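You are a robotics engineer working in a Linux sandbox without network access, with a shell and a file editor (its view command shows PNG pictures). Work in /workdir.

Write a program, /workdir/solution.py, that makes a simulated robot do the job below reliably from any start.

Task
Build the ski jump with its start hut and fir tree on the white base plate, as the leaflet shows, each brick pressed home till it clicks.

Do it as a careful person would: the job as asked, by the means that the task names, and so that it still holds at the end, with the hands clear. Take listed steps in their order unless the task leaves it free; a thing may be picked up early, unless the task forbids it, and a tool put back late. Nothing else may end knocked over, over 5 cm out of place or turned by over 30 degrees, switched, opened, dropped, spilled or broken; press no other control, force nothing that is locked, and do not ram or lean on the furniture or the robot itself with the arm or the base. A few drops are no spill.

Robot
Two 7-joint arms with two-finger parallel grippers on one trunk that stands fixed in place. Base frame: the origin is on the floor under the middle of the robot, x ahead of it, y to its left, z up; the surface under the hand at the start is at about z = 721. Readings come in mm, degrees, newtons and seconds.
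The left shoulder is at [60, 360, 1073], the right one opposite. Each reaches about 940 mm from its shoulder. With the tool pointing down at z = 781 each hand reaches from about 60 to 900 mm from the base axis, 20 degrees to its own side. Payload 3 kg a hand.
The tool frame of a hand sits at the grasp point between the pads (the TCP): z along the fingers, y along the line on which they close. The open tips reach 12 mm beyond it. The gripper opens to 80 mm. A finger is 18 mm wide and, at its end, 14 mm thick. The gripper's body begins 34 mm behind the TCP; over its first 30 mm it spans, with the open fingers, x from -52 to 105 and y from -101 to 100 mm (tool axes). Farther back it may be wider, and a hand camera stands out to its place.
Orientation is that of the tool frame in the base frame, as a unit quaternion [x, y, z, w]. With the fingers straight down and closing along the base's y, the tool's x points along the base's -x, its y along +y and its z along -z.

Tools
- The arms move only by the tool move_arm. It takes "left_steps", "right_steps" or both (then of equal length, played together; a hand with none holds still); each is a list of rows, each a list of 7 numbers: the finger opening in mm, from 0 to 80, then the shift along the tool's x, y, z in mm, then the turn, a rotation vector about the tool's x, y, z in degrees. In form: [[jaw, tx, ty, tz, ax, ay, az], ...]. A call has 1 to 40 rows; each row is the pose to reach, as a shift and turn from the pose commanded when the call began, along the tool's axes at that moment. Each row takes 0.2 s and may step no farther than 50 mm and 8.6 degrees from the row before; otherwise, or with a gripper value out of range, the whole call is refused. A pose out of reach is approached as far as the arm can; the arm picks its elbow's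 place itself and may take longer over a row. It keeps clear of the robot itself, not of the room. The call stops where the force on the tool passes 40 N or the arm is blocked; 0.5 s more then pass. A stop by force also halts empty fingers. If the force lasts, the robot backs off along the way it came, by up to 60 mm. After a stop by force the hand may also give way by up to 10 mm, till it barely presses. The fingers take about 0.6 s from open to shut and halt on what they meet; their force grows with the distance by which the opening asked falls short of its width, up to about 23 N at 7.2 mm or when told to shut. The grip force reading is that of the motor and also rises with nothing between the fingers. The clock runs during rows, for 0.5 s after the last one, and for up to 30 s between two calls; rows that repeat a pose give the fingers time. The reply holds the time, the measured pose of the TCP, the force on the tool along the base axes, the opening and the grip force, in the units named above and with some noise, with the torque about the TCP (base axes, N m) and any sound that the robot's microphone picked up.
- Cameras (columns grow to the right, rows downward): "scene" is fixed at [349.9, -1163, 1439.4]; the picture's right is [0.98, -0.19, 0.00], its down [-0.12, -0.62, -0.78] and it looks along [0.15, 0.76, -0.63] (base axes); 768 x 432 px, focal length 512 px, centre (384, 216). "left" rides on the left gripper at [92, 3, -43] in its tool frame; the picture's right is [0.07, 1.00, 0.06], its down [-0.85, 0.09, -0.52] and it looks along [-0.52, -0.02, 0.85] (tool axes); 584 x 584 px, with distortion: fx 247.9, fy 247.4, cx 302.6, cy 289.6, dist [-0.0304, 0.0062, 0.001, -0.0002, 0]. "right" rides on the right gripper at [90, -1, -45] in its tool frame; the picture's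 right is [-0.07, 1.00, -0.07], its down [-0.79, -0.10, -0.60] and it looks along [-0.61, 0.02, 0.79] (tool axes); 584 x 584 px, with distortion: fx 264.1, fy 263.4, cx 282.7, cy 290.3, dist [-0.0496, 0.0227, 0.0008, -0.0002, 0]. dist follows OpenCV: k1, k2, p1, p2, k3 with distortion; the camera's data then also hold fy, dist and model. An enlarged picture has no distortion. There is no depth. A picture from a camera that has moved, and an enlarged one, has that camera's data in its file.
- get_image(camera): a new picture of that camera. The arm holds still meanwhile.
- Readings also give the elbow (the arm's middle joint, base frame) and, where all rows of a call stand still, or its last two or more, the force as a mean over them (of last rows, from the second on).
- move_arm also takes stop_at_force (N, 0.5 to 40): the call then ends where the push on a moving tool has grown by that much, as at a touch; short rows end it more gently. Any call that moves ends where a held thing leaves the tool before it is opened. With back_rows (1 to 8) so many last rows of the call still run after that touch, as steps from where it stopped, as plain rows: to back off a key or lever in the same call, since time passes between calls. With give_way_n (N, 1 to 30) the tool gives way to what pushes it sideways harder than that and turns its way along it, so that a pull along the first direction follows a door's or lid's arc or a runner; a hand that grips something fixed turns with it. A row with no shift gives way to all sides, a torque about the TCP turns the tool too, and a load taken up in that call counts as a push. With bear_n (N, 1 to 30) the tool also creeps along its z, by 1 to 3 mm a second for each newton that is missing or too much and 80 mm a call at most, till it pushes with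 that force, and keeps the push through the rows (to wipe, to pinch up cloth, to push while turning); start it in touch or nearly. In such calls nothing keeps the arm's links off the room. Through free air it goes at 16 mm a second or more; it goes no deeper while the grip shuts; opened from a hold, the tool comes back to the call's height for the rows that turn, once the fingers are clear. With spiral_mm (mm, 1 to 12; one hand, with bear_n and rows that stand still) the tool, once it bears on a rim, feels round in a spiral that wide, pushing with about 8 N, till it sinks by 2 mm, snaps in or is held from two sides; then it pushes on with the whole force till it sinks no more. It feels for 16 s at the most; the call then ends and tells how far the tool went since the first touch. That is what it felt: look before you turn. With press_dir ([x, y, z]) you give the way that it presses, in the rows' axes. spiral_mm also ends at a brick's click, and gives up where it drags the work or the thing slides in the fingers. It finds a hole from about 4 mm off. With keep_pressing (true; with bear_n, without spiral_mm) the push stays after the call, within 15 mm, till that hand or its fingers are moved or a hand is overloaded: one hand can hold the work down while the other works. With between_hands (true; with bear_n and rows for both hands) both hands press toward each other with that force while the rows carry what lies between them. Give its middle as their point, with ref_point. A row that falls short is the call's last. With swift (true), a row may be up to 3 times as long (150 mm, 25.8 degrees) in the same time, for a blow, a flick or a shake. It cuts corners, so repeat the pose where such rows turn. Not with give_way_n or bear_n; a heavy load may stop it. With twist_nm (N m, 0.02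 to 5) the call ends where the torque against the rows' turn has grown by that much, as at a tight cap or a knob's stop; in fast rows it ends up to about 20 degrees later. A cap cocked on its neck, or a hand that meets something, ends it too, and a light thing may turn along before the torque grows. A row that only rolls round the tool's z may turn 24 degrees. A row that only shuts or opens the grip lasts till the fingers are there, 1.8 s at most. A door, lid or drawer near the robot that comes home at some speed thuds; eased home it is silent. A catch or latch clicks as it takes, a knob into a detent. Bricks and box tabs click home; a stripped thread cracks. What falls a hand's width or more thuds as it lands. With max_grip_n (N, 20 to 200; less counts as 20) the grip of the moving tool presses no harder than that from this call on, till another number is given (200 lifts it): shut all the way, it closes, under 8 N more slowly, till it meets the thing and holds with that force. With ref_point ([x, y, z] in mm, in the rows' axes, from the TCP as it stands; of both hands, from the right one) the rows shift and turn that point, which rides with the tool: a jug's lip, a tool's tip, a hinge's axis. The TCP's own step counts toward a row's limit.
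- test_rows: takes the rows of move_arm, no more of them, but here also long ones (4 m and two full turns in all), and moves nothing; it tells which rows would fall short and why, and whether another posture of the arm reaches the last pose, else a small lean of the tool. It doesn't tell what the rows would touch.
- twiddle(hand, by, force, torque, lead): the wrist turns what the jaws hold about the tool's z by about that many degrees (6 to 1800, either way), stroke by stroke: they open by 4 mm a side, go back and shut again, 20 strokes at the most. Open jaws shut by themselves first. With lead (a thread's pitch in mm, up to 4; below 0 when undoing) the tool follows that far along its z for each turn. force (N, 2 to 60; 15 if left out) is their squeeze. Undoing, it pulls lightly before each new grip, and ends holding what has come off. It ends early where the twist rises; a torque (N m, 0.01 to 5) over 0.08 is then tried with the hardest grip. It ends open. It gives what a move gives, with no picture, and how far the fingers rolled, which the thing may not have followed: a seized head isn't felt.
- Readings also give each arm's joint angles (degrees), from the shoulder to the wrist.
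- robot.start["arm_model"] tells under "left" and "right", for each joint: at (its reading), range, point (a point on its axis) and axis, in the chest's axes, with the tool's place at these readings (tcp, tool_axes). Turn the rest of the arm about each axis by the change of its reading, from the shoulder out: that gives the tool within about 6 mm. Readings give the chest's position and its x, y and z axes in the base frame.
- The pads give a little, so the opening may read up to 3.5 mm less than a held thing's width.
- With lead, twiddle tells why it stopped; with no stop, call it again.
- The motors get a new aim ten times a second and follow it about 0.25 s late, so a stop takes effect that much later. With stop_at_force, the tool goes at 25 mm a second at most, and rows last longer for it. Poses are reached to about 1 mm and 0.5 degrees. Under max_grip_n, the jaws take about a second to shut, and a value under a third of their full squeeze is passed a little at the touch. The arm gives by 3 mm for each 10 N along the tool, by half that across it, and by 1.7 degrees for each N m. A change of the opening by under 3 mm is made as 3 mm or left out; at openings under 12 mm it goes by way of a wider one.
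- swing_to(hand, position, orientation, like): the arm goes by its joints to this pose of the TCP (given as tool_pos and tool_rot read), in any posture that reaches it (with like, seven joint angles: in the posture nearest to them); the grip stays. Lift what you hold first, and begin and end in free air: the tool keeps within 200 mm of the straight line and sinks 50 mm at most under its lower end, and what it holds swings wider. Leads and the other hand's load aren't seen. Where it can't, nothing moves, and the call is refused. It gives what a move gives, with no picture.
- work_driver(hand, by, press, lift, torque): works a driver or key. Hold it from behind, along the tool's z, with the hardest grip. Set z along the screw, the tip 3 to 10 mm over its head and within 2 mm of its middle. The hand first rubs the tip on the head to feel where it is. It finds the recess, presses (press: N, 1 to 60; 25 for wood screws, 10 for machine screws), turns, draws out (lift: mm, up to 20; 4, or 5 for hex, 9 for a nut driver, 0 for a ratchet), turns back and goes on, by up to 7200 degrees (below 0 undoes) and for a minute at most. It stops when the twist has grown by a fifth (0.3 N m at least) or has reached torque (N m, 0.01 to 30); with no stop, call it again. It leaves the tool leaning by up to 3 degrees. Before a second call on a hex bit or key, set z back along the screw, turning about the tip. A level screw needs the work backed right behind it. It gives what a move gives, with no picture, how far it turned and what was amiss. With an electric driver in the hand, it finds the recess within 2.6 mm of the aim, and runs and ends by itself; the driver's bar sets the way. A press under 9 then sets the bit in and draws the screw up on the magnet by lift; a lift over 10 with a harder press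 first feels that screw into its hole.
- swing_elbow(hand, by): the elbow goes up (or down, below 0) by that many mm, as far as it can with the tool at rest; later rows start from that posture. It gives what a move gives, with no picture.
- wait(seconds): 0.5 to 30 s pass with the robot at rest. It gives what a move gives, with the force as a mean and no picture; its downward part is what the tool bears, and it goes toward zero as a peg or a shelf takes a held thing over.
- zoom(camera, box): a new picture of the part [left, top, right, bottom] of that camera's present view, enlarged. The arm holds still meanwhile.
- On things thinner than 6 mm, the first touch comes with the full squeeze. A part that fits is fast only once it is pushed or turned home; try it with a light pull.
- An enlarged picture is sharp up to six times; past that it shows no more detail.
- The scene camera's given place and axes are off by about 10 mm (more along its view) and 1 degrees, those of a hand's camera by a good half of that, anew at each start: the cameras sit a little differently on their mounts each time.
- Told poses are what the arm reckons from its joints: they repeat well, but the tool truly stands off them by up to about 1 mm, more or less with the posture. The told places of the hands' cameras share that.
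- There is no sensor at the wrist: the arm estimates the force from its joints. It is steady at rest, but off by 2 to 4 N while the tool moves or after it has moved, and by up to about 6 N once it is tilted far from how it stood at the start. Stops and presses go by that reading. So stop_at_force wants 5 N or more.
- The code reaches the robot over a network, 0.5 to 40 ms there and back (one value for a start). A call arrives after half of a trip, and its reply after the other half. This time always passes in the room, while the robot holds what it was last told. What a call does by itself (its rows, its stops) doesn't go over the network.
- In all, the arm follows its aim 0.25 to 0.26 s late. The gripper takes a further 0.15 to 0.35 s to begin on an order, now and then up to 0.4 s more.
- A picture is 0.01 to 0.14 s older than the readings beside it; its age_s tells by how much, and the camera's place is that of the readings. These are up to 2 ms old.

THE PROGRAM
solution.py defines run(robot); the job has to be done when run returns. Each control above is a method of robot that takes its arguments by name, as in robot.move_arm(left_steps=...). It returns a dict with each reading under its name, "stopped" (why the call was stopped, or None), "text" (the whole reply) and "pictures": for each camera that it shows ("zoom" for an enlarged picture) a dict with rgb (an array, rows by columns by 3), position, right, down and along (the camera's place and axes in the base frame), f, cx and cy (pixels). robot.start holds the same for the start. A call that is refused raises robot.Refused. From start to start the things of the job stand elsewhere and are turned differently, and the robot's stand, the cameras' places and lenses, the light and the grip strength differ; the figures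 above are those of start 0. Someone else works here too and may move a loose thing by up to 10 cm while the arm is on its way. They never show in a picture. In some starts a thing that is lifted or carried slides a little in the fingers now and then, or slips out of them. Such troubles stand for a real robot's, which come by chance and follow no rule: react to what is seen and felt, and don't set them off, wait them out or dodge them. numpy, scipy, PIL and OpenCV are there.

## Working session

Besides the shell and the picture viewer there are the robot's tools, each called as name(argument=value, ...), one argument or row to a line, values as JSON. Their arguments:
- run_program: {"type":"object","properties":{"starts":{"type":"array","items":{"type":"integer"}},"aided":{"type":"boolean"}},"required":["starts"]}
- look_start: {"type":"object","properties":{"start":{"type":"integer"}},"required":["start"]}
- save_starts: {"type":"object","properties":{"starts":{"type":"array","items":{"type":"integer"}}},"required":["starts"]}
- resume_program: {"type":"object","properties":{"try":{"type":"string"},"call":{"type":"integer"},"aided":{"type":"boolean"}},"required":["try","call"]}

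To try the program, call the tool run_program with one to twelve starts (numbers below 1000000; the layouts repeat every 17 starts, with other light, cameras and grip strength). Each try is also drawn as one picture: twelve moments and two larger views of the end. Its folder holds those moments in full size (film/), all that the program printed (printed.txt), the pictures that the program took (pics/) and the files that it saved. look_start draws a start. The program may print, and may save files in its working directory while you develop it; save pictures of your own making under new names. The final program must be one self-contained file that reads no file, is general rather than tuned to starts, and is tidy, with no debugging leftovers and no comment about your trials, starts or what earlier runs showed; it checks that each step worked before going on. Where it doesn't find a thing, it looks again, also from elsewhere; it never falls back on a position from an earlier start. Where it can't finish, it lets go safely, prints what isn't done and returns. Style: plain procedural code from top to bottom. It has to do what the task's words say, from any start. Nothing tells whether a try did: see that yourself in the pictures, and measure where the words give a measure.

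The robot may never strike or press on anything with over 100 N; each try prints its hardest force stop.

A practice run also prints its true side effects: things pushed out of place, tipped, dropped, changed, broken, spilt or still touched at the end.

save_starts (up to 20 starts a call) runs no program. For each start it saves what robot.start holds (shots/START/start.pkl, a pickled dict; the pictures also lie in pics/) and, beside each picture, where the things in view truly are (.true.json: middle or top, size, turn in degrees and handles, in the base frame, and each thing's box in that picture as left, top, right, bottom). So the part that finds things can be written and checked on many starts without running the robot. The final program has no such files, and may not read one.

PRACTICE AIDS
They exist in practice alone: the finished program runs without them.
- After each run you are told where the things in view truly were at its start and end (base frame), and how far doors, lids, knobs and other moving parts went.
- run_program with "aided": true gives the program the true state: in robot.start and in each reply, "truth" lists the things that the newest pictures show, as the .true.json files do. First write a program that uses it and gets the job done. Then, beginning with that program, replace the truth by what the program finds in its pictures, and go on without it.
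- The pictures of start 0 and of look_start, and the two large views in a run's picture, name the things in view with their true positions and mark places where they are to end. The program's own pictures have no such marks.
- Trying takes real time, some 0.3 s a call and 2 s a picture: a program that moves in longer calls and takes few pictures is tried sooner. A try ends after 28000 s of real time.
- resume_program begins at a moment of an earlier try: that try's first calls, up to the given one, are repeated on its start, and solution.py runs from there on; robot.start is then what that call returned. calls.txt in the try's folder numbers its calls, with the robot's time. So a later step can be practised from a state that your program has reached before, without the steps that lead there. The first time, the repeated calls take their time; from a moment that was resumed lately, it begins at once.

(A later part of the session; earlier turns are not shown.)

```bash
cd /workdir && cat dev/mk.sh && wc -l src/*.py && cat src/p1.py src/p2.py
```

```text
#!/bin/bash
cd /workdir
cat src/p[0-9].py > solution.py
if [ "$1" = final ]; then sed -i '/#D$/d' solution.py; else cat dev/tail.py $@ >> solution.py; fi
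python -m pyflakes solution.py 2>/dev/null; python -m py_compile solution.py; wc -l solution.py
  223 src/p1.py
  253 src/p2.py
  198 src/p3.py
  315 src/p4.py
  277 src/p5.py
  196 src/p6.py
 1462 total
"""Builds the ski jump, its start hut and the fir tree on the white base plate.

The right arm does the work. Its camera is calibrated on the plate's studs, and every
piece is found, followed in the fingers and checked by fitting its edges to pictures.
Lengths are in mm, angles in degrees, and poses are 4 x 4 matrices in the base frame.
"""
from itertools import islice, product

import cv2
import numpy as np
from numpy.linalg import inv, norm
from scipy import ndimage
from scipy.optimize import least_squares, linear_sum_assignment
from scipy.spatial import cKDTree
from scipy.spatial.transform import Rotation

PITCH, TALL, FLAT = 16.0, 19.2, 6.4
STUD_H, STUD_R, HOLE_R, LIP, WALL, GAP, BEVEL = 4.1, 4.6, 2.92, 6.9, 2.9, 0.15, 0.13
TIP, SLIDE, ROUGH_TABLE = 12.1, 23.0, 721.0
SHOULDER = np.array([60.0, -360.0, 1073.0])
X, Y, Z = np.eye(3)
UPRIGHT, ANY = (0, 1, 5), (0, 1, 2, 3, 4, 5)

# Studs along x and y, height, form and the least turn that looks the same. Slopes fall toward +x.
KINDS = {
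    "2x4 brick": (4, 2, TALL, "box", 180),
    "2x2 brick": (2, 2, TALL, "box", 90),
    "round brick": (2, 2, TALL, "round", 90),
    "2x3 slope": (3, 2, TALL, "slope", 360),
    "2x2 slope": (2, 2, TALL, "slope", 360),
    "window": (2, 1, 2 * TALL, "box", 180),
    "tile": (2, 1, FLAT, "tile", 180),
    "2x4 plate": (4, 2, FLAT, "box", 180),
    "3x4 plate": (4, 3, FLAT, "box", 180),
    "4x4 plate": (4, 4, FLAT, "box", 90),
}
HUES = {"red": 0, "brown": 19, "orange": 22, "yellow": 44, "green": 126, "blue": 221}

# The leaflet's order: colour, kind, middle (in studs from the plate's left and front edge),
# height over the plate (in plates) and turn.
STEPS = [
    ("grey", "2x4 brick", 2, 2, 0, 0),
    ("grey", "2x2 brick", 5, 2, 0, 0),
    ("red", "2x4 brick", 2, 2, 3, 0),
    ("blue", "2x3 slope", 7.5, 2, 0, 0),
    ("grey", "2x2 brick", 1, 2, 6, 0),
    ("blue", "2x3 slope", 5.5, 2, 3, 0),
    ("blue", "tile", 9.5, 2, 0, 90),
    ("blue", "2x3 slope", 3.5, 2, 6, 0),
    ("yellow", "3x4 plate", 1.5, 2, 9, 90),
    ("orange", "2x2 slope", 11, 2, 0, 180),
    ("red", "window", 1, 3.5, 10, 0),
    ("red", "window", 1, 0.5, 10, 0),
    ("brown", "2x2 brick", 9, 6, 0, 0),
    ("black", "2x4 plate", 1, 2, 16, 90),
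    ("red", "2x2 slope", 1, 3, 17, 90),
    ("red", "2x2 slope", 1, 1, 17, -90),
    ("green", "4x4 plate", 9, 6, 3, 0),
    ("green", "2x2 brick", 9, 6, 4, 0),
    ("green", "round brick", 9, 6, 7, 0),
]


# ---------------------------------------------------------------- geometry

def unit(v):
    return v / np.maximum(norm(v, axis=-1, keepdims=True), 1e-9)


def wrap(angle, period=360):
    return (angle + period / 2) % period - period / 2


def pose(position, rotation):
    T = np.eye(4)
    T[:3, :3], T[:3, 3] = rotation, position
    return T


def motion(v):
    return pose(v[:3], Rotation.from_rotvec(v[3:], degrees=True).as_matrix())


def vec(T):
    return np.r_[T[:3, 3], Rotation.from_matrix(T[:3, :3]).as_rotvec(degrees=True)]


def level(x=0.0, y=0.0, z=0.0, yaw=0.0):
    return motion([x, y, z, 0, 0, yaw])


def raised(T, by):
    return level(z=by) @ T


def nudged(T, v):
    """T shifted along, and turned in place about, the base axes."""
    return pose(T[:3, 3] + v[:3], motion(v)[:3, :3] @ T[:3, :3])


def apart(T, other):
    """About how far the corners of a piece move from one pose to the other."""
    return norm(vec(inv(T) @ other) * [1, 1, 1, 0.3, 0.3, 0.3])


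def heading(v):
    return np.degrees(np.arctan2(v[1], v[0]))


def apply(T, points):
    return np.asarray(points, float) @ T[:3, :3].T + T[:3, 3]


def circle(n):
    angle = 2 * np.pi * np.arange(n) / n
    return np.c_[np.cos(angle), np.sin(angle), np.zeros(n)]


def prism(corners, axis, low, high, step=1.5):
    """Edge samples (point, tangent, both face normals) and face planes of a convex prism."""
    corners = np.array(corners, float)
    following = np.roll(corners, -1, 0)
    normals = unit(np.cross(following - corners, axis))
    normals *= np.sign(((corners - corners.mean(0)) * normals).sum(1))[:, None]
    edges, planes = [], [np.r_[axis, high], np.r_[-axis, -low]]
    lo, hi = axis * low, axis * high
    for a, b, normal, before in zip(corners, following, normals, np.roll(normals, 1, 0)):
        planes.append(np.r_[normal, normal @ a])
        for p, q, other in ((a + lo, b + lo, -axis), (a + hi, b + hi, axis), (a + lo, a + hi, before)):
            n = max(1, round(norm(q - p) / step))
            points = p + np.outer((np.arange(n) + 0.5) / n, q - p)
            edges.append(np.c_[points, np.tile(np.r_[unit(q - p), normal, other], (n, 1))])
    return np.vstack(edges), np.array(planes)


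def box(low, high):
    return np.r_[np.c_[np.eye(3), high], -np.c_[np.eye(3), low]]


def make_shape(nx, ny, height, form, period, radii=(STUD_R, HOLE_R), step=1.5):
    """A piece with its origin in the middle of its underside."""
    a, b = nx * PITCH / 2 - GAP, ny * PITCH / 2 - GAP
    if form == "round":
        edges, body = prism(a * circle(48), Z, 0, height)
    else:
        front = [[a, 0, LIP], [PITCH - a - GAP, 0, height]] if form == "slope" else [[a, 0, height]]
        edges, body = prism([[-a, 0, 0], [a, 0, 0], *front, [-a, 0, height]], Y, -b, b, step)
    edges[:, :3] -= BEVEL * (edges[:, 6:9] + edges[:, 9:]) * (1 - (edges[:, 6:9] * edges[:, 9:]).sum(1))[:, None]
    rows = {"slope": 1, "tile": 0}.get(form, nx)
    studs = np.array([[PITCH * (i - (nx - 1) / 2), PITCH * (j - (ny - 1) / 2), height + STUD_H]
                      for i in range(rows) for j in range(ny)])
    ring = circle(12)
    rims = [np.c_[stud + radius * ring, np.cross(Z, ring), np.tile(Z, (12, 1)), np.zeros((12, 3))]
            for radius in radii for stud in studs]
    hollow = edges[edges[:, [8, 11]].min(1) < -0.9]
    hollow[:, :3], hollow[:, 6:] = hollow[:, :3] * [1 - WALL / a, 1 - WALL / b, 0] + 0.05 * Z, np.r_[-Z, 0 * Z]
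    solids = [body]
    if rows:
        solids.append(box(studs.min(0) - [STUD_R, STUD_R, STUD_H], studs.max(0) + [STUD_R, STUD_R, 0]))
    return dict(edges=np.vstack([edges, hollow, *rims]), solids=solids, studs=studs, form=form, period=period,
                size=np.array([2 * a, 2 * b, height]))


SHAPES = {kind: make_shape(*numbers) for kind, numbers in KINDS.items()}
SHAPES["base plate"] = make_shape(12, 8, FLAT, "box", 180, [HOLE_R], 3)


def solids_of(parts):
    """The face planes of all convex solids in a list of (shape, pose)."""
    solids = []
    for shape, T in parts:
        for planes in shape["solids"]:
            normals = planes[:, :3] @ T[:3, :3].T
            solids.append(np.c_[normals, planes[:, 3] + normals @ T[:3, 3]])
    return solids


def pierce(planes, start, ray):
    """How far along their rays lines enter and leave a convex solid."""
    rate = ray @ planes[:, :3].T
    rate = np.where(abs(rate) < 1e-9, 1e-9, rate)
    far = (planes[:, 3] - start @ planes[:, :3].T) / rate
    return np.where(rate < 0, far, -np.inf).max(-1), np.where(rate > 0, far, np.inf).min(-1)


def in_sight(points, eye, parts):
    free, ray = np.ones(len(points), bool), unit(eye - points)
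    for planes in solids_of(parts):
        enter, leave = pierce(planes, points, ray)
        free &= leave < np.maximum(enter, 0) + 0.3
    return free


def depth_in(points, parts):
    """How deep each point lies in the parts; below 0 outside them."""
    return np.max([(planes[:, 3] - points @ planes[:, :3].T).min(1) for planes in solids_of(parts)], axis=0)


def seen_edges(parts, eye, screens=()):
    """Points and tangents of the outlines and creases that can be seen from the eye."""
    found = []
    for shape, T in parts:
        edges = shape["edges"]
        ray = apply(inv(T), eye) - edges[:, :3]
        one, other = (ray * edges[:, 6:9]).sum(1) > 0, (ray * edges[:, 9:]).sum(1) > 0
        sharp = (edges[:, 6:9] * edges[:, 9:]).sum(1) < 0.9
        edges = edges[(one ^ other) | (one & other & sharp)]
        found.append(np.c_[apply(T, edges[:, :3]), edges[:, 3:6] @ T[:3, :3].T])
    found = np.vstack(found)
    return found[in_sight(found[:, :3], eye, [*parts, *screens])]


def skyline(points, parts, margin):
    """The height of the parts at each point's place, with the parts widened by the margin."""
    top, foot = np.full(len(points), -np.inf), points * [1, 1, 0]
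    for shape, T in parts:
        near = np.flatnonzero(norm(foot[:, :2] - T[:2, 3], axis=1) < norm(shape["size"]) + 2 * abs(margin))
        for planes in solids_of([(shape, T)]):
            planes[:, 3] += margin * norm(planes[:, :2], axis=1)
            enter, leave = pierce(planes, foot[near], Z)
            top[near] = np.maximum(top[near], np.where(leave > enter, leave, -np.inf))
    return top


# ---------------------------------------------------------------- pictures

def told_camera(picture):
    axes = np.c_[picture["right"], picture["down"], picture["along"]]
    return pose(picture["position"], Rotation.from_matrix(axes).as_matrix())


def make_view(picture):
    tones = cv2.GaussianBlur(15 * np.sqrt(picture["rgb"].astype(np.float32) + 40), (0, 0), 0.75)
    tones += 1.3 * (tones - cv2.GaussianBlur(tones, (0, 0), 1.5))
    return dict(picture, tones=tones, told=told_camera(picture), cam=told_camera(picture), screens=[])


def pixels(view, points):
    local = apply(inv(view["cam"]), points)
    return view["f"] * local[..., :2] / np.maximum(local[..., 2:], 1e-3) + [view["cx"] - 0.5, view["cy"] - 0.5]


def framed(view, uv):
    return ((uv > 4) & (uv < np.array(view["rgb"].shape[1::-1]) - 5)).all(-1)


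def sample(image, uv):
    uv = np.clip(uv, -1, 2000).astype(np.float32)
    return cv2.remap(image, uv[..., 0], uv[..., 1], cv2.INTER_LINEAR, borderMode=cv2.BORDER_REPLICATE)


def square(centre, half, step):
    """A level grid of points round the centre."""
    x, y = np.meshgrid(np.arange(-half, half, step), np.arange(-half, half, step))
    return np.dstack([x, y, 0 * x]) + centre


def match_edges(view, edges, T, reach):
    """For each model edge sample, the best picture edge across it within reach."""
    points = apply(T, edges[:, :3])
    uv = pixels(view, points)
    along = unit(pixels(view, apply(T, edges[:, :3] + 0.1 * edges[:, 3:])) - uv)
    across = np.c_[along[:, 1], -along[:, 0]]
    scale = view["f"] / np.maximum(apply(inv(view["cam"]), points)[:, 2], 30)
    span = np.clip(reach * scale, 1.5, 60)[:, None]
    steps = np.arange(-np.ceil(span.max()) - 2, np.ceil(span.max()) + 3)
    line = uv[:, None] + steps[None, :, None] * across[:, None]
    profile = sum(sample(view["tones"], line + k * along[:, None]) for k in (-1.5, 0, 1.5)) / 3
    slope = norm(profile[:, 2:] - profile[:, :-2], axis=2) / 2
    a, b, c = slope[:, :-2], slope[:, 1:-1], slope[:, 2:]
    offset = steps[2:-2] + np.clip(0.5 * (a - c) / np.minimum(a - 2 * b + c, -1e-6), -1, 1)
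    b = np.where((b >= a) & (b > c) & (abs(offset) <= span), b, 0)
    best = np.arange(len(uv)), (b / (b + 15) * np.exp(-(offset / span) ** 2)).argmax(1)
    return uv + offset[best][:, None] * across, across / scale[:, None], b[best] ** 2 / (b[best] ** 2 + 16)


def misfit(views, edges, matches, T):
    return np.concatenate([((pixels(view, apply(T, seen[:, :3])) - at) * across).sum(1)
                           for view, seen, (at, across, _) in zip(views, edges, matches)])


def fit(views, parts, T, free, reaches=(3, 2, 1.2, 0.8, 0.5, 0.5), screens=(), trust=0):
    """Moves a body till its edges lie on those in the views; the given pose counts as `trust` edge samples.

    Returns its pose, the share of its edges in sight that agree, and how many are in sight.
    """
    edges = []
    for view in views:
        hiding = [(shape, inv(T) @ at) for shape, at in [*screens, *view["screens"]]]
        seen = seen_edges(parts, apply(inv(T), view["cam"][:3, 3]), hiding)
        edges.append(seen[framed(view, pixels(view, apply(T, seen[:, :3])))])
    views, edges = [view for view, seen in zip(views, edges) if len(seen) > 15], [e for e in edges if len(e) > 15]
    if not views:
        return T, 0.0, 0
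    axes, drift = np.eye(6)[list(free)], np.zeros(len(free))
    for reach in reaches:
        matches = [match_edges(view, seen, T, reach) for view, seen in zip(views, edges)]
        strength = np.concatenate([match[2] for match in matches])
        pixel = norm(np.vstack([match[1] for match in matches]), axis=1)
        error = misfit(views, edges, matches, T)
        slopes = np.array([misfit(views, edges, matches, nudged(T, 0.01 * axis)) - error for axis in axes]).T / 0.01
        change = np.zeros(len(axes))
        for _ in range(6):
            weight = strength / (1 + ((error + slopes @ change) / np.maximum(0.35 * reach, 0.6 * pixel)) ** 2) ** 2
            weighted = slopes.T * weight
            change = -np.linalg.solve(weighted @ slopes + (trust + 0.05) * np.eye(len(axes)), weighted @ error + trust * drift)
        T, drift = nudged(T, change @ axes), drift + change
    agree = strength * np.exp(-(misfit(views, edges, matches, T) / np.maximum(0.3, pixel)) ** 2)
    return T, float(agree.mean()), len(agree)


def best_of(fits):
    return max(fits, key=lambda result: result[1])


def alone(kind):
    return [(SHAPES[kind], np.eye(4))]


def evidence(views, kind, T, screens):
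    """The share of a piece's edges that the views bear out at this pose, and how much that weighs."""
    _, scores, counts = zip(*(fit([view], alone(kind), T, (0, 1), (0.8, 0.6), screens) for view in views))
    return np.dot(scores, counts) / max(sum(counts), 1), np.dot(np.array(scores) - 0.4, counts) / len(views)


def find_lattice(view, centre):
    """The pose of the bare base plate from its grid of hollow studs, or None. Needs no exact height."""
    grid = square(centre, 220, 0.6)
    uv = pixels(view, grid)
    grey = sample(view["rgb"], uv).min(2).astype(np.float32)
    around = cv2.GaussianBlur(cv2.morphologyEx(grey, cv2.MORPH_CLOSE, np.ones((15, 15))), (0, 0), 2)
    dark = cv2.GaussianBlur(grey, (0, 0), 5) - cv2.GaussianBlur(grey, (0, 0), 2.5)
    inside = ndimage.binary_erosion(framed(view, uv), iterations=6)
    holes = grid[(dark == ndimage.maximum_filter(dark, 25)) & (dark > 2) & (around > 90) & inside]
    flat = holes[:, 0] + 1j * holes[:, 1]
    pairs = cKDTree(holes).query_pairs(19, output_type="ndarray")
    links = flat[pairs[:, 0]] - flat[pairs[:, 1]]
    links = links[abs(links) > 13]
    if len(links) < 60:
        return None
    votes = abs((links[:, None] / links) ** 4 - 1) < 0.3
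    pitch = np.mean(links[votes[votes.sum(1).argmax()]] ** 4) ** 0.25
    steps = (flat - flat[:, None]) / pitch
    near = (abs(steps) < 3.2) & (abs(steps - np.round(steps)) < 0.2)
    seed = near.sum(1).argmax()
    good, cells = near[seed], np.round(np.c_[steps[seed].real, steps[seed].imag])
    for radius in (5, 8, 14):
        warp = cv2.findHomography(holes[good, :2], cells[good])[0] if good.sum() > 12 else None
        if warp is None:
            return None
        exact = cv2.perspectiveTransform(holes[None, :, :2], warp)[0]
        cells = np.round(exact)
        good = (norm(exact - cells, axis=1) < 0.15) & (norm(cells, axis=1) < radius)
    windows = [turned - [i + 5.5, j + 3.5] for turned in (cells, cells[:, ::-1] * [1, -1])
               for i in range(-11, 1) for j in range(-7, 1)]
    cells = max(windows, key=lambda c: (good & (abs(c) < [6, 4]).all(1)).sum())
    good &= (abs(cells) < [6, 4]).all(1)
    if good.sum() < 65 or (np.ptp(cells[good], axis=0) < [11, 7]).any():
        return None
    rays = apply(inv(view["cam"]), holes[good])
    _, turn, shift = cv2.solvePnP(np.c_[cells[good] * PITCH, np.zeros(good.sum())],
                                  np.ascontiguousarray(rays[:, :2] / rays[:, 2:]), np.eye(3), None)
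    T = view["cam"] @ pose(shift[:, 0], cv2.Rodrigues(turn)[0]) @ level(z=-FLAT - STUD_H)
    T, score, _ = best_of(fit([view], alone("base plate"), T @ level(z=rise), ANY, (2, 1.2, 0.8, 0.5, 0.5))
                          for rise in (0, 2))
    return T if score > 0.4 else None


def edge_field(view, grid):
    """The picture's edges laid onto a level grid: strength 0 to 1, at twice the angle of their normal."""
    uv = pixels(view, grid)
    tones = sample(view["tones"], uv)
    field = ((cv2.Sobel(tones, cv2.CV_32F, 1, 0) + 1j * cv2.Sobel(tones, cv2.CV_32F, 0, 1)) ** 2).sum(2) / 64
    return field / (abs(field) + 50) * framed(view, uv)


def propose(views, centre, half, stances, least=0.35, count=8, rise=0, known=()):
    """Likely poses near the centre for each (kind, way to lie), by sliding its top edges over the pictures.

    It is tried up to `rise` higher too; the edges of the known parts don't count.
    """
    cell = np.array([1.25, 1.25, FLAT / 3])
    outlines = [seen_edges([(SHAPES[kind], stance)], 1e4 * Z) for kind, stance in stances]
    points = np.vstack(outlines)[:, :3] / cell
    pad, depth = int(norm(points[:, :2], axis=1).max()) + 2, int(rise / cell[2]) + 1
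    grid = square(centre, half + pad * cell[0], cell[0])
    floor = skyline(grid.reshape(-1, 3), known, 1).reshape(grid.shape[:2]) + 1 - centre[2]
    field = np.array([np.mean([edge_field(view, grid + Z * height) for view in views], axis=0) * (height > floor)
                      for height in cell[2] * np.arange(points[:, 2].max() + depth + 1)])
    maps = [(-100 * field * np.complex64(np.exp(-1j * np.pi * slant / 6))).real.astype(np.int16) for slant in range(12)]
    n, proposals = len(grid) - 2 * pad, []
    for (kind, stance), edges in zip(stances, outlines):
        shape, edges = SHAPES[kind], edges[abs(edges[:, 5]) < 0.75]
        edges = edges[np.linspace(0, len(edges) - 1, int(4 * np.sqrt(len(edges)))).astype(int)]
        yaws = np.arange(0, shape["period"] if abs(stance[2, 2]) > 0.99 else 360, 260 / norm(shape["size"][:2]))
        totals = np.zeros((len(yaws), depth, n, n), np.int16)
        for total, yaw in zip(totals, yaws):
            turn = level(yaw=yaw)
            cells = np.round(apply(turn, edges[:, :3]) / cell).astype(int) + [pad, pad, 0]
            slants = np.round(heading(apply(turn, edges[:, 3:]).T) / 15).astype(int) % 12
            for (i, j, k), slant in zip(cells.tolist(), slants.tolist()):
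                total += maps[slant][k:k + depth, j:j + n, i:i + n]
        best = totals.max(0)
        for _ in range(count):
            k, j, i = np.unravel_index(best.argmax(), best.shape)
            merit = best[k, j, i] / (100 * len(edges))
            if merit < least:
                break
            T = level(*grid[j + pad, i + pad] + k * cell * Z, yaws[totals[:, k, j, i].argmax()]) @ stance
            proposals.append(dict(kind=kind, T=T, weight=merit * np.sqrt(len(edges))))
            best[:, max(j - 6, 0):j + 7, max(i - 6, 0):i + 7] = 0
    return ranked(proposals)


def ranked(pieces):
    return sorted(pieces, key=lambda piece: -piece["weight"])


def parts_of(pieces):
    return [(SHAPES[piece["kind"]], piece["T"]) for piece in pieces]


def shell(piece, grow):
    """Points on the piece's edges, moved outward by so much."""
    shape = SHAPES[piece["kind"]]
    return apply(piece["T"], shape["edges"][::2, :3] * (1 + [2, 2, 0] / shape["size"] * grow))


def middle_of(piece):
    return apply(piece["T"], SHAPES[piece["kind"]]["size"] * Z / 2)


def on_show(view, piece, others):
    """Whether the piece lies well inside the picture, and little of it is hidden."""
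    free = in_sight(shell(piece, -2), view["cam"][:3, 3], parts_of(others) + view["screens"])
    return framed(view, pixels(view, shell(piece, 5))).all() and free.mean() > 0.75


def overlap(piece, other):
    return any((skyline(shell(a, -1), parts_of([b]), -1) > a["T"][2, 3] + 2).mean() > 0.05
               for a, b in ((piece, other), (other, piece)))


def tint_of(view, piece):
    """The piece's hue and saturation, as the angle and length of a complex number."""
    rgb = np.median(sample(view["rgb"], pixels(view, shell(piece, -2))[None]), axis=1)
    hue, saturation, value = cv2.cvtColor(rgb[None].astype(np.float32) / 255, cv2.COLOR_RGB2HSV)[0, 0]
    return saturation * value / max(value, 0.25) * np.exp(1j * np.radians(hue))


def colour_gap(tint, hue):
    """How badly a tint suits a hue, or grey and black for None; glare pales a colour, but leaves its hue."""
    if hue is None:
        return abs(tint)
    along = tint * np.exp(-1j * np.radians(hue))
    return np.hypot(max(0, 0.4 - along.real), 0.7 * along.imag)


def detect(view, centre, half, wanted):
    """Upright pieces of the wanted (hue, kind); of rival readings, that which explains most edges counts."""
    found, pieces = [], []
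    for guess in propose([view], centre, half, [(kind, np.eye(4)) for kind in {kind for _, kind in wanted}]):
        kind = guess["kind"]
        T, score, n = fit([view], alone(kind), guess["T"], UPRIGHT, (2, 1.2, 0.8, 0.6))
        share = n / len(seen_edges([(SHAPES[kind], T)], view["cam"][:3, 3]))
        if score > 0.52 and share > 0.4:
            weight = share * len(seen_edges(alone(kind), 1e4 * Z)) * (score - 0.4)
            found.append(dict(kind=kind, T=T, score=score, weight=weight))
    for piece in ranked(found):
        piece["tint"] = tint_of(view, piece)
        gap = min(colour_gap(piece["tint"], hue) for hue, kind in wanted if kind == piece["kind"])
        allowed = min(0.25 if piece["kind"] == "tile" else 0.5, 1.5 * piece["score"] - 0.72)
        if gap < allowed and not any(overlap(piece, other) for other in pieces):
            pieces.append(piece)
    return [piece for k, piece in enumerate(pieces) if on_show(view, piece, pieces[:k])]
```

```bash
cd /workdir && cat src/p3.py src/p4.py
```

```text
# ---------------------------------------------------------------- the hand and its way

def hand_pose(position, side, tilt=0):
    """Fingers down, the camera toward the heading `side`; a tilt above 0 raises the camera."""
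    return level(*position, side) @ motion([0, 0, 0, 180, 0, 0]) @ motion([0, 0, 0, 0, tilt, 0])


def side_of(T):
    return heading(T[:, 1]) + 90


def easy_side(place):
    """The camera's heading at which the wrist's last joint is in the middle of its range."""
    return heading(place - SHOULDER) + 225


def twist_of(T):
    return wrap(side_of(T) - easy_side(T[:3, 3]))


def strain_of(T):
    """0 for an easy pose of the hand, up to 1 at the end of the arm's reach or twist."""
    out, axis = T[:3, 3] - SHOULDER, T[:3, 2]
    stretch = norm(out - 207 * axis - 88 * unit(out - (out @ axis) * axis))
    return max(0, (stretch - 685) / 30, (abs(twist_of(T)) - 125) / 35)


def measured(reply, hand="right"):
    return pose(reply[hand + "_tool_pos"], Rotation.from_quat(reply[hand + "_tool_rot"]).as_matrix())


def miss_of(job, T):
    """How far the hand is off the pose T, along and about the base axes."""
    return np.r_[job["tool"][:3, 3] - T[:3, 3], vec(job["tool"] @ inv(T))[3:]]


def hand_shape(jaw, margin=2):
    """What the hand hides from its own camera."""
    outline = [[0, jaw / 2 + y + margin * np.sign(y - 1), z + margin]
               for y, z in ((0, TIP), (14, TIP), (28, -25), (28, -36), (0, -36))]
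    fingers = [prism(np.array(outline) * [1, way, 1], X, -9 - margin, 9 + margin, 50)[1] for way in (1, -1)]
    return dict(solids=[*fingers, box([-26, -104, -100], [26, 104, -31])])


def lattice(xs, ys, zs):
    return np.array(np.meshgrid(xs, ys, zs)).reshape(3, -1).T


def hand_points(job, jaw, held=None):
    """Points all over the hand, its camera, the wrist and a held piece, in the tool's frame."""
    finger = lattice(np.linspace(-9, 9, 5), np.linspace(0, 14, 4), np.linspace(-34, TIP, 8))
    finger[:, 1] = jaw / 2 + finger[:, 1] * np.interp(finger[:, 2], [-25, TIP], [26 / 14, 1])
    body = lattice(np.linspace(-24, 24, 5), np.linspace(-102, 102, 19), [-34])
    camera = apply(job["mount"], lattice([-15, 0, 15], [-15, 0, 15], [-35, -20, -5]))
    back = lattice([-53, -38], [-30, -10, 10, 30], [-48, -66, -85])
    wrist = [radius * circle(24) - Z * height for radius, height in ((50, 95), (95, 125), (95, 200))]
    points = [finger, finger * [1, -1, 1], body, body * [1.5, 1, 2.5], camera, back, *wrist]
    return np.vstack(points + ([shell(held, 0)] if held else []))


def clearance(points, T, parts, margin):
    """The least height of the hand's points, at the pose T, over the widened parts."""
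    points = apply(T, points)
    return (points[:, 2] - skyline(points, parts, margin)).min()


def model_parts(job):
    return [(shape, job["plate"] @ at) for shape, at in job["model"]]


def fixtures(job):
    return job["easel"] + model_parts(job)


def obstacles(job, spare=None):
    return fixtures(job) + parts_of(piece for piece in job["loose"] if piece is not spare)


def rows_for(start, poses, jaw, stride, turn=7.5):
    rows, last = [], start
    for T in poses:
        change = np.r_[T[:3, 3] - last[:3, 3], vec(T @ inv(last))[3:]]
        n = int(max(norm(change[:3]) / stride, norm(change[3:]) / turn) * 0.999) + 1
        rows += [[float(jaw), *vec(inv(start) @ nudged(last, change * (k + 1) / n)).tolist()] for k in range(n)]
        last = T
    return rows


def take_note(job, reply):
    """Keeps the readings, the count of clicks still due, and the place where a held piece was lost."""
    before = job["tool"]
    job.update(reply=reply, tool=measured(reply), force=np.array(reply["right_wrist_force"]))
    heard = reply.get("heard", "")
    job["due"] = max(0, job["due"] + heard.count("pop") - heard.count("click"))
    if "heard" in reply: print("   heard", reply["heard"])  #D
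    slipped = "left the tool" in (reply["stopped"] or "")
    if job["held"] and (slipped or reply["right_opening"] < job["held"]["width"] - 10):
        job["trail"].append((job["held"]["kind"], (job["tool"] if slipped else before)[:3, 3]))
        print("   LOST", reply["clock"], job["trail"][-1], slipped, reply["right_opening"])  #D
        job["held"] = None


def move(job, poses, jaw=None, stride=40, hold=0, **options):
    """Moves the right hand straight through the poses; False if it was stopped or lost what it held."""
    job["jaw"] = job["jaw"] if jaw is None else min(jaw, 80)
    rows, held = rows_for(job["aim"], poses, job["jaw"], stride), job["held"]
    path = [job["aim"] @ motion(row[1:]) for row in rows + rows[-1:] * hold]
    for leg in (path[k:k + 40] for k in range(0, len(path), 40)):
        take_note(job, job["robot"].move_arm(right_steps=rows_for(job["aim"], leg, job["jaw"], 49, 8.5), **options))
        if job["reply"]["stopped"]:
            print("   STOP", job["reply"]["clock"], job["reply"]["stopped"], job["tool"][:3, 3], job["force"])  #D
            line = [job["aim"] @ motion(row[1:]) for row in rows_for(job["aim"], leg, 0, 0.3, 0.1)]
            nearest = min(line, key=lambda T: norm(miss_of(job, T)))
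            job["aim"] = nearest if "row's line" in job["reply"]["text"] else job["tool"]
            return False
        job["aim"] = leg[-1]
    return job["held"] is held


def route(job, goal, jaw):
    """Poses that lead up, over everything on the table, and down to the goal, within the wrist's range."""
    ends = job["aim"], goal
    sides = [easy_side(T[:3, 3]) + twist_of(T) for T in ends]
    leans = [vec(inv(hand_pose(T[:3, 3], side)) @ T) for T, side in zip(ends, sides)]
    shift = goal[:3, 3] - ends[0][:3, 3]
    n = int(max(norm(shift) / 39, np.hypot(sides[1] - sides[0], norm(leans[1] - leans[0])) / 7.3)) + 1
    path = [hand_pose(ends[0][:3, 3] + t * shift, sides[0] + t * (sides[1] - sides[0]))
            @ motion(leans[0] + t * (leans[1] - leans[0])) for t in np.linspace(0, 1, n + 1)]
    points = np.vstack([hand_points(job, jaw, job["held"]), hand_points(job, job["reply"]["right_opening"])])
    tall = fixtures(job) + parts_of(piece for piece in job["loose"] if piece["fallen"])
    air = SLIDE if job["held"] else 10
    floors = [T[2, 3] + max(air - clearance(points, T, tall, 10), job["table"] + 52 - apply(T, points)[:, 2].min())
              for T in path]
    floors = ndimage.maximum_filter(floors, 5)
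    floors = np.minimum(np.maximum.accumulate(floors), np.maximum.accumulate(floors[::-1])[::-1])
    return [raised(T, max(0, floor - T[2, 3])) for T, floor in zip(path, floors)] + [goal]


def can_reach(job, goal):
    path = route(job, goal, 40)
    rows = rows_for(job["aim"], path[:-2:2] + path[-2:], job["jaw"], 400, 60)
    return "right hand would fall short" not in job["robot"].test_rows(right_steps=rows)


def travel(job, goal, jaw=None):
    """Takes the hand to the goal through free air; False if it didn't get there."""
    path = route(job, goal, job["reply"]["right_opening"] if jaw is None else jaw)
    if path[0][2, 3] > job["tool"][2, 3] + 5 and not move(job, path[:1], stride=25):
        return False
    moved = move(job, path[1:], jaw, hold=2)
    print("     at", job["tool"][:3, 3].round(), "off", miss_of(job, goal).round(1), "tw", round(twist_of(goal)), np.round(job["reply"]["right_joint angles"]))  #D
    if norm(miss_of(job, goal)) > 3:
        job["aim"] = job["tool"]
    return moved and norm(miss_of(job, goal)) < 8


def right_elbow(job):
    """Brings the elbow back up, high over the table, if it has wandered to the side."""
    if abs(job["reply"]["right_joint angles"][2]) > 55:
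        high = hand_pose(SHOULDER + [600, 0, 20], 225)
        travel(job, high)
        try:
            reply = job["robot"].swing_to(hand="right", position=high[:3, 3].tolist(), like=[0, 15, 0, 100, 0, 65, -45],
                                          orientation=Rotation.from_matrix(high[:3, :3]).as_quat().tolist())
        except job["robot"].Refused:
            print("   swing refused")  #D
            return
        take_note(job, reply)
        job["aim"] = job["tool"]
        print("   swung", reply["right_joint angles"])  #D


def face(job, target, side, tilt=0, across=0, far=215):
    """Takes the camera to where it looks down at the target from the heading `side`."""
    T = hand_pose([0, 0, 0], side, tilt)
    T[:3, 3] = target - apply(T @ job["mount"] @ job["fix"], [across, -0.21 * far, far])
    rise = 20 - clearance(hand_points(job, 80, job["held"]), T, obstacles(job), 20)
    travel(job, raised(T, max(0, rise)), None if job["held"] else 80)


def look(job, points=None, margin=2):
    """An undistorted picture from the hand, enlarged on the points."""
    size = job["lens"]["rgb"].shape[0]
    middle, half = np.full(2, size / 2), size / 2
    if points is not None:
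        uv = np.clip(pixels(dict(job["lens"], cam=job["tool"] @ job["mount"] @ job["fix"]), points), 0, size)
        half = np.clip(0.52 * np.ptp(uv, axis=0).max(), size / 12, size / 2)
        middle = np.clip((uv.min(0) + uv.max(0)) / 2, half, size - half)
    frame = np.clip(np.r_[middle - half, middle + half], 0, size).round().tolist()
    reply = job["robot"].zoom(camera="right", box=frame)
    view = make_view(reply["pictures"]["zoom"])
    view["truth"] = reply.get("truth")  #D
    view["tool"] = view["told"] @ inv(job["mount"])
    view["screens"] = [(hand_shape(job["reply"]["right_opening"] + 2, margin), view["tool"])]
    view["cam"] = view["told"] @ job["fix"]
    return view


# ---------------------------------------------------------------- finding things

CARD_UP = np.array([0, 0.5, 0.866])
CARD_FOOT = 5.5 * Z
CARD = dict(edges=prism([CARD_FOOT + across * X + up * CARD_UP for across, up in
                         ((-210, 0), (210, 0), (210, 300), (-210, 300))], np.cross(X, CARD_UP), -0.1, 0, 6)[0], solids=[])
EASEL = dict(solids=[prism([[0, -12, 0], [0, 175, 0], [0, 175, 272], [0, 145, 272]], X, -220, 220, 500)[1]],
             size=np.array([440, 350, 272]))


def paper_in(view):
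    """How white each place in the picture is, from 0 to 1, with print and stud holes left out."""
    lit = cv2.morphologyEx(cv2.GaussianBlur(view["rgb"].astype(np.float32), (0, 0), 1), cv2.MORPH_CLOSE, np.ones((9, 9)))
    return np.clip((lit.min(2) / (lit.max(2) + 1) - 0.66) / 0.12, 0, 1) * np.clip((lit.min(2) - 80) / 50, 0, 1)


def plate_guesses(view, height):
    """Places where the view shows a bright patch of the plate's size, the best first."""
    grid = square(np.r_[SHOULDER[:2] + [500, 0], height], 600, 5)
    uv = pixels(view, grid)
    bright = sample(view["rgb"].min(2).astype(np.float32) * paper_in(view), uv)
    merit = (ndimage.uniform_filter(bright, 22) - ndimage.uniform_filter(bright, 50)) * framed(view, uv)
    peaks = (merit == ndimage.maximum_filter(merit, 30)) & (merit > 10)
    return grid[peaks][np.argsort(-merit[peaks])[:4]]


def find_plate(job):
    """Looks over the table from several high places till the bare plate is seen."""
    for x, y, side in ((420, -380, 195), (380, -200, 215), (450, -520, 170), (600, -350, 180)):
        travel(job, hand_pose([x, y, SHOULDER[2]], side), 80)
        for guess in plate_guesses(look(job), job["table"] + 10):
            T = find_lattice(look(job, guess + 160 * circle(8)), guess)
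            if T is not None:
                job.update(plate=level(*T[:3, 3], heading(T[:, 0])), table=T[2, 3], model=alone("base plate"))
                return True
    return False


def card_in(job, view):
    """The leaflet's pose behind the plate, as a white sheet with the table round its foot, and a score."""
    paper = cv2.GaussianBlur(paper_in(view), (0, 0), 3) - 0.5
    inner = [a * X + b * CARD_UP for a in np.linspace(-195, 195, 7) for b in np.linspace(20, 285, 5)]
    outer = [a * X - 15 * CARD_UP for a in np.linspace(-195, 195, 7)]
    outer += [a * X + b * CARD_UP for a in (-230, 230) for b in (0, 30, 80, 130)]
    weights = np.r_[np.full(len(inner), 1 / len(inner)), np.full(len(outer), -1 / len(outer))]
    grid, guesses = square(job["plate"][:3, 3], 500, 12).reshape(-1, 3), []
    for yaw in range(-180, 180, 3):
        back = level(yaw=yaw)[:3, 1]
        feet = grid[(unit(grid * [1, 1, 0]) @ back > 0.1) & ((grid - job["plate"][:3, 3]) @ back > 40)]
        if len(feet):
            uv = pixels(view, feet[:, None] + apply(level(yaw=yaw), inner + outer))
            merit = (sample(paper, uv) * framed(view, uv)) @ weights
            guesses.append((merit.max(), level(*feet[merit.argmax()], yaw)))
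    guesses = sorted(guesses, key=lambda guess: -guess[0])[:4]
    fits = [fit([view], [(CARD, np.eye(4))], T @ level(x, y), UPRIGHT, (12, 8, 5, 3, 2))[:2]
            for _, T in guesses for x in (-15, 0, 15) for y in (-8, 4)]
    return best_of(fits)


def find_leaflet(job):
    """Finds the leaflet's stand, to keep clear of it and to build the model the way round that it shows."""
    middle = job["plate"][:3, 3]
    best = None, 0
    for turn in (35, 0, 65):
        side = heading(middle - SHOULDER) + 180 + turn
        travel(job, hand_pose(np.r_[apply(level(*middle, side), 170 * X)[:2], SHOULDER[2]], side, -20), 80)
        best = best_of([best, card_in(job, look(job))])
        print("leaflet", vec(best[0]) if best[1] else None, best[1])  #D
        if best[1] > 0.5:
            break
    if best[1] < 0.2:
        return False
    job["easel"] = [(EASEL, best[0])]
    if len(job["model"]) == 1 and best[0][:, 1] @ job["plate"][:, 1] < 0:
        job["plate"] = job["plate"] @ level(yaw=180)
    return True


def calibrate(job):
    """Finds where the camera truly sits on the hand, from views of the plate that must all agree."""
    sights, mounts = [], []
    x = np.r_[np.zeros(6), job["plate"][:3, 3], heading(job["plate"][:, 0])]

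    def disagreement(x):
        errors = [vec(inv(level(*x[6:])) @ told @ motion(x[:6]) @ seen) * [1, 1, 1, 3, 3, 3] for told, seen in sights]
        return np.concatenate([*errors, 0.03 * x[:3], 0.3 * x[3:6]])

    stations = [(180, 0, 0), (270, 0, -50), (270, -20, 0), (270, 25, 0), (270, 0, 50), (350, 0, 0),
                (320, 15, 20), (230, -15, 0), (200, 20, -20)]
    for side, tilt, across in stations:
        face(job, job["plate"][:3, 3], heading(job["plate"][:, 0]) + side, tilt, across)
        view = look(job, apply(job["plate"], lattice([-115, 115], [-85, 85], [10])))
        mounts.append(vec(inv(job["tool"] @ job["mount"]) @ view["told"]))
        T = find_lattice(view, job["plate"][:3, 3] + 10 * Z)
        print("cal", None if T is None else vec(T))  #D
        if T is not None:
            T = T @ level(yaw=0 if T[:, 0] @ job["plate"][:, 0] > 0 else 180)
            sights.append((view["told"], inv(view["cam"]) @ T))
            x = least_squares(disagreement, x, loss="soft_l1", f_scale=0.5).x
            job.update(fix=motion(x[:6]), plate=level(*x[6:]), table=x[8])
            if (abs(disagreement(x)[:-6]).reshape(-1, 6).max(1) < 1.5).sum() >= 6:
                job["mount"] = job["mount"] @ motion(np.mean(mounts, axis=0))
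                print("calibrated", x, abs(disagreement(x)[:-6]).reshape(-1, 6).max(1), np.std(mounts, axis=0))  #D
                return True
    return False


def parts_left(job):
    return [step[:2] for step in STEPS[len(job["model"][1:]):]]


def scan(job, view, centre, half):
    """Brings the list of loose pieces up to date with what the view shows near the centre."""
    fixed = job["easel"] + [(shape, raised(T, 1)) for shape, T in model_parts(job)]
    view = dict(view, screens=view["screens"] + fixed)
    for old in list(job["loose"]):
        if on_show(view, old, [piece for piece in job["loose"] if piece is not old]):
            if fit([view], alone(old["kind"]), old["T"], UPRIGHT)[1] < 0.38:
                print("   gone", old["kind"], old["T"][:2, 3])  #D
                forget(job, old)
    wanted = [(job["hues"][part], part[1]) for part in parts_left(job)]
    for new in detect(view, np.r_[centre[:2], job["table"]], half + 40, wanted):
        rivals = [old for old in job["loose"] if overlap(new, old)]
        twins = [old for old in rivals if old["kind"] == new["kind"] and norm(old["T"] - new["T"], axis=0)[3] < 6]
        if twins:
            old, yaw = twins[0], heading(twins[0]["T"][:, 0])
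            yaw += wrap(heading(new["T"][:, 0]) - yaw, SHAPES[new["kind"]]["period"])
            old.update(T=level(*new["T"][:3, 3], yaw), weight=max(old["weight"], new["weight"]))
            old["tints"].append(new["tint"])
        elif all(new["weight"] > old["weight"] for old in rivals) and skyline(shell(new, -4), fixed, 0).max() < 0:
            for old in rivals:
                forget(job, old)
            job["loose"].append(dict(new, tints=[new["tint"]], fallen=False))
            print("   new", new["kind"], vec(new["T"])[[0, 1, 5]].round(), round(new["score"], 2), round(np.angle(new["tint"], 1)), round(abs(new["tint"]), 2), [old["kind"] for old in rivals])  #D


def forget(job, piece):
    job["loose"] = [other for other in job["loose"] if other is not piece]
    job["trail"].append((piece["kind"], piece["T"][:3, 3]))


def matches(job, colour, kind):
    """The loose pieces that are of this colour, when all of their kind share out the colours still needed."""
    colours = [c for c, k in parts_left(job) if k == kind]
    pieces = [piece for piece in job["loose"] if piece["kind"] == kind]
    gaps = np.array([[colour_gap(np.mean(piece["tints"]), job["hues"][c, kind]) - 0.001 * piece["weight"]
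                      for piece in pieces] for c in colours])
    return [pieces[k] for i, k in zip(*linear_sum_assignment(gaps)) if colours[i] == colour and gaps[i, k] < 0.2]


def missing(job, kinds):
    left = [part for part in parts_left(job) if part[1] in kinds]
    return [part for part in sorted(set(left)) if len(matches(job, *part)) < left.count(part)]


def learn_hues(job):
    """Notes the hues that the pieces have in this light."""
    for part, hue in job["hues"].items():
        tints = [tint for piece in matches(job, *part) for tint in piece["tints"]]
        if hue is not None and not missing(job, [part[1]]):
            job["hues"][part] = np.angle(np.sum(tints), deg=True)


def bodies(parts):
    """The parts without their studs."""
    return [(dict(shape, solids=shape["solids"][:1]), T) for shape, T in parts]


def sunk_in(piece, parts, slack):
    points = shell(piece, 0)
    return (depth_in(points + unit(middle_of(piece) - points) * min(slack, 8), bodies(parts)) > 0).mean() > slack / 30


def rests(job, piece, slack):
    """Whether the piece touches the table or other pieces, within the slack, and isn't sunk in model or leaflet."""
    points = shell(piece, 0)
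    under = job["table"] - points[:, 2].min()
    touches = max(under, depth_in(points, model_parts(job) + parts_of(job["loose"])).max()) > -slack
    printed = depth_in(middle_of(piece)[None], job["easel"])[0] > 8
    return under < slack and touches and not printed and not sunk_in(piece, model_parts(job), slack)


def read_fallen(job, views, part, guess, reach):
    """The piece fitted to the views from a guess; its weight is 0 if it can't be what lies there."""
    hue, kind, model = job["hues"][part], part[1], model_parts(job)
    T = fit(views, alone(kind), guess, ANY, (reach, 0.7 * reach, 0.5 * reach), model)[0]
    T = fit(views, alone(kind), T, ANY, (1.2, 0.8), model)[0]
    score, weight = evidence(views, kind, T, model)
    piece = dict(kind=kind, T=T, score=score, weight=weight, fallen=True)
    piece["tints"] = [min((tint_of(view, piece) for view in views), key=lambda tint: colour_gap(tint, hue))]
    if weight > 0 and colour_gap(piece["tints"][0], hue) < 0.2 and rests(job, piece, 3):
        rivals = [evidence(views, other["kind"], other["T"], model)[1] for other in rivals_of(job, piece)]
        if weight > 1.15 * max(rivals, default=0):
            return piece
    return dict(piece, weight=0)


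def fallen_in(job, views, centre, part):
    """The best reading of a piece near the centre that lies on any face, leans or lies on other things."""
    hue, kind = job["hues"][part], part[1]
    shape, centre = SHAPES[kind], np.r_[centre[:2], job["table"]]
    rise = max(skyline(centre[None], model_parts(job), 60)[0] - centre[2], TALL + STUD_H)
    turns = [motion([0, 0, 0, tip, 0, 0]) @ level(z=-shape["size"][2] / 2, yaw=yaw)
             for tip in range(0, 181, 15) for yaw in range(0, shape["period"] if tip % 180 else 1, 90)]
    stances = [(kind, raised(T, -apply(T, shape["edges"][:, :3])[:, 2].min())) for T in turns]
    guesses = (guess for guess in propose(views, centre, 50, stances, 0.2, 3, rise, model_parts(job))
               if min(colour_gap(tint_of(view, guess), hue) for view in views) < 0.25 and rests(job, guess, 10))
    found = [read_fallen(job, views, part, guess["T"], reach) for guess in islice(guesses, 14) for reach in (2, 4)]
    middle, steps = level(z=shape["size"][2] / 2), np.diag([4, 4, 3, 18, 18, 10])
    jogs = [middle @ motion(jog) @ inv(middle) for jog in (*steps, *-steps, *180 * np.eye(6)[3:])]
    for count in (3, 1):
        found += [read_fallen(job, views, part, piece["T"] @ jog, 2)
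                  for piece in ranked(found)[:count] for jog in jogs if piece["weight"] > 0]
    return ranked([dict(score=0, weight=0), *found])[0]


def rivals_of(job, piece):
    return [other for other in job["loose"] if sunk_in(piece, parts_of([other]), 3) or sunk_in(other, parts_of([piece]), 3)]


def look_round(job, place, radius, far):
    """Three views of the place from different sides."""
    views = []
    for twist in (115, 0, -115) if twist_of(job["tool"]) > 0 else (-115, 0, 115):
        face(job, place, easy_side(place) + twist, -5, far=far)
        views.append(look(job, place + radius * circle(8)))
    return views


def examine(job, place, part):
    """Looks closely for a fallen piece at the place, and lists it if the views agree."""
    place = np.r_[place[:2], max(skyline(place[None], model_parts(job), 0)[0] - 15, job["table"] + 12)]
    views = look_round(job, place, 80, 215)
    dump(job, views=views, place=place, part=part)  #D
    piece = fallen_in(job, views, place, part)
    print("   fallen", *([middle_of(piece).round(), piece["T"][:3, 2]] if piece["weight"] else [place.round(), Z * 0]), round(piece["score"], 2), round(piece["weight"]))  #D
    if piece["score"] < 0.56 or piece["weight"] < 16:
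        return False
    for other in rivals_of(job, piece):
        forget(job, other)
    job["loose"].append(piece)
    return True


def find_fallen(job, centre, part):
    """Looks for a fallen piece in a wide field round the centre, then closely at the likeliest places."""
    views = look_round(job, centre, 185, 340)
    dump(job, views=views, wide=centre, part=part)  #D
    hints = ranked(fallen_in(job, views, centre + at, part) for at in lattice([-90, 0, 90], [-90, 0, 90], [0]))
    for hint in hints[:2]:  #D
        if hint["weight"]: print("   hint", middle_of(hint).round(), hint["T"][:3, 2], round(hint["score"], 2), round(hint["weight"]))  #D
    return any(examine(job, middle_of(hint), part) for hint in hints[:3] if hint["score"] > 0.5)


def search(job, kinds, views):
    """Looks down on the table, from the likely places outward, till no piece of these kinds is missing."""
    grid = square(np.r_[job["plate"][:2, 3], job["table"]], 800, 20)
    spots = grid.reshape(-1, 3)
    unseen = 1.0 * (abs(norm(spots[:, :2] - SHOULDER[:2], axis=1) - 590) < 380) * (spots[:, 0] > 150)
    unseen[skyline(spots, job["easel"], 0) > 0] = 0
    last = [(200, place) for kind, place in job["trail"] if kind in kinds][-1:]
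    for count in range(views):
        if not missing(job, kinds):
            return
        places = [job["plate"][:3, 3], *(piece["T"][:3, 3] for piece in job["loose"]), *(at for _, at in job["trail"])]
        likely = unseen * sum(odds * np.exp(-(norm((spots - place)[:, :2], axis=1) / 130) ** 2)
                              for odds, place in last + [(1, place) for place in places])
        spot = spots[ndimage.uniform_filter(likely.reshape(grid.shape[:2]), 11).argmax()]
        out = (spot - SHOULDER) * [1, 1, 0]
        stand = SHOULDER * [1, 1, 0] + unit(out) * np.clip(norm(out) - 50, 320, 740) + Z * (job["table"] + 320)
        travel(job, hand_pose(stand, easy_side(spot) - 45 + 25 * (count % 3)), 80)
        view = look(job, spot + 175 * circle(8))
        print("search", spot)  #D
        scan(job, view, spot, 170)
        for at in spot + 90 * circle(4):
            if missing(job, kinds) and (count > 9 or len(kinds) == 1):
                scan(job, look(job, at + 110 * circle(8)), at, 100)
        for part in missing(job, kinds) if len(kinds) == 1 else ():
            if not (count == 0 and last and examine(job, last[0][1], part)):
                find_fallen(job, spot, part)
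        covered = framed(view, pixels(view, spots[:, None] + 45 * circle(4) + 15 * Z)).all(1)
        unseen[covered & (abs(spots - spot).max(1) < (140 if len(kinds) == 1 else 190))] *= 0.03
        unseen[abs(spots - spot).max(1) < 110] *= 0.5


def locate_model(job, view, screens=()):
    """The pose of the plate, with what is built on it, as this view shows it; None if it isn't there."""
    guesses = [fit([view], job["model"], job["plate"], (0, 1, 2, 5), reaches, screens)[0]
               for reaches in ((2, 1.2, 0.8), (6, 4, 3, 2, 1.2, 0.8))]
    T, score, n = best_of(fit([view], job["model"], guess, ANY, (0.8, 0.5, 0.4), screens) for guess in guesses)
    one_stud_off = [fit([view], job["model"], T @ level(*shift), UPRIGHT, [0.4], screens) for shift in PITCH * circle(4)]
    lead = n * (score - 0.25) - max(count * (share - 0.25) for _, share, count in one_stud_off)
    print("   model", vec(inv(job["plate"]) @ T), round(score, 2), round(lead), n)  #D
    if score < 0.42 or lead < -5:
        return None
    job["plate"] = level(*T[:3, 3], heading(T[:, 0]))
    return T


def find_model(job):
    """Looks for the plate from higher up, as it may have been moved; False if it isn't found."""
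    last = job["plate"]
    for twist in (0, -70, 70):
        face(job, last[:3, 3] + 110 * Z, easy_side(last[:3, 3]) + twist, 10)
        view = look(job, last[:3, 3] + 210 * circle(8))
        fits = [fit([view], job["model"], guess["T"] @ level(yaw=0 if guess["T"][:, 0] @ last[:, 0] > 0 else 180), UPRIGHT)
                for guess in propose([view], last[:3, 3], 130, [("base plate", np.eye(4))], 0.05, 12)]
        T, score, _ = best_of(fits + [(last, 0, 0)])
        print("   refound", vec(inv(last) @ T), round(score, 2))  #D
        if score > 0.45:
            job["plate"] = T
            return True
    return False
```

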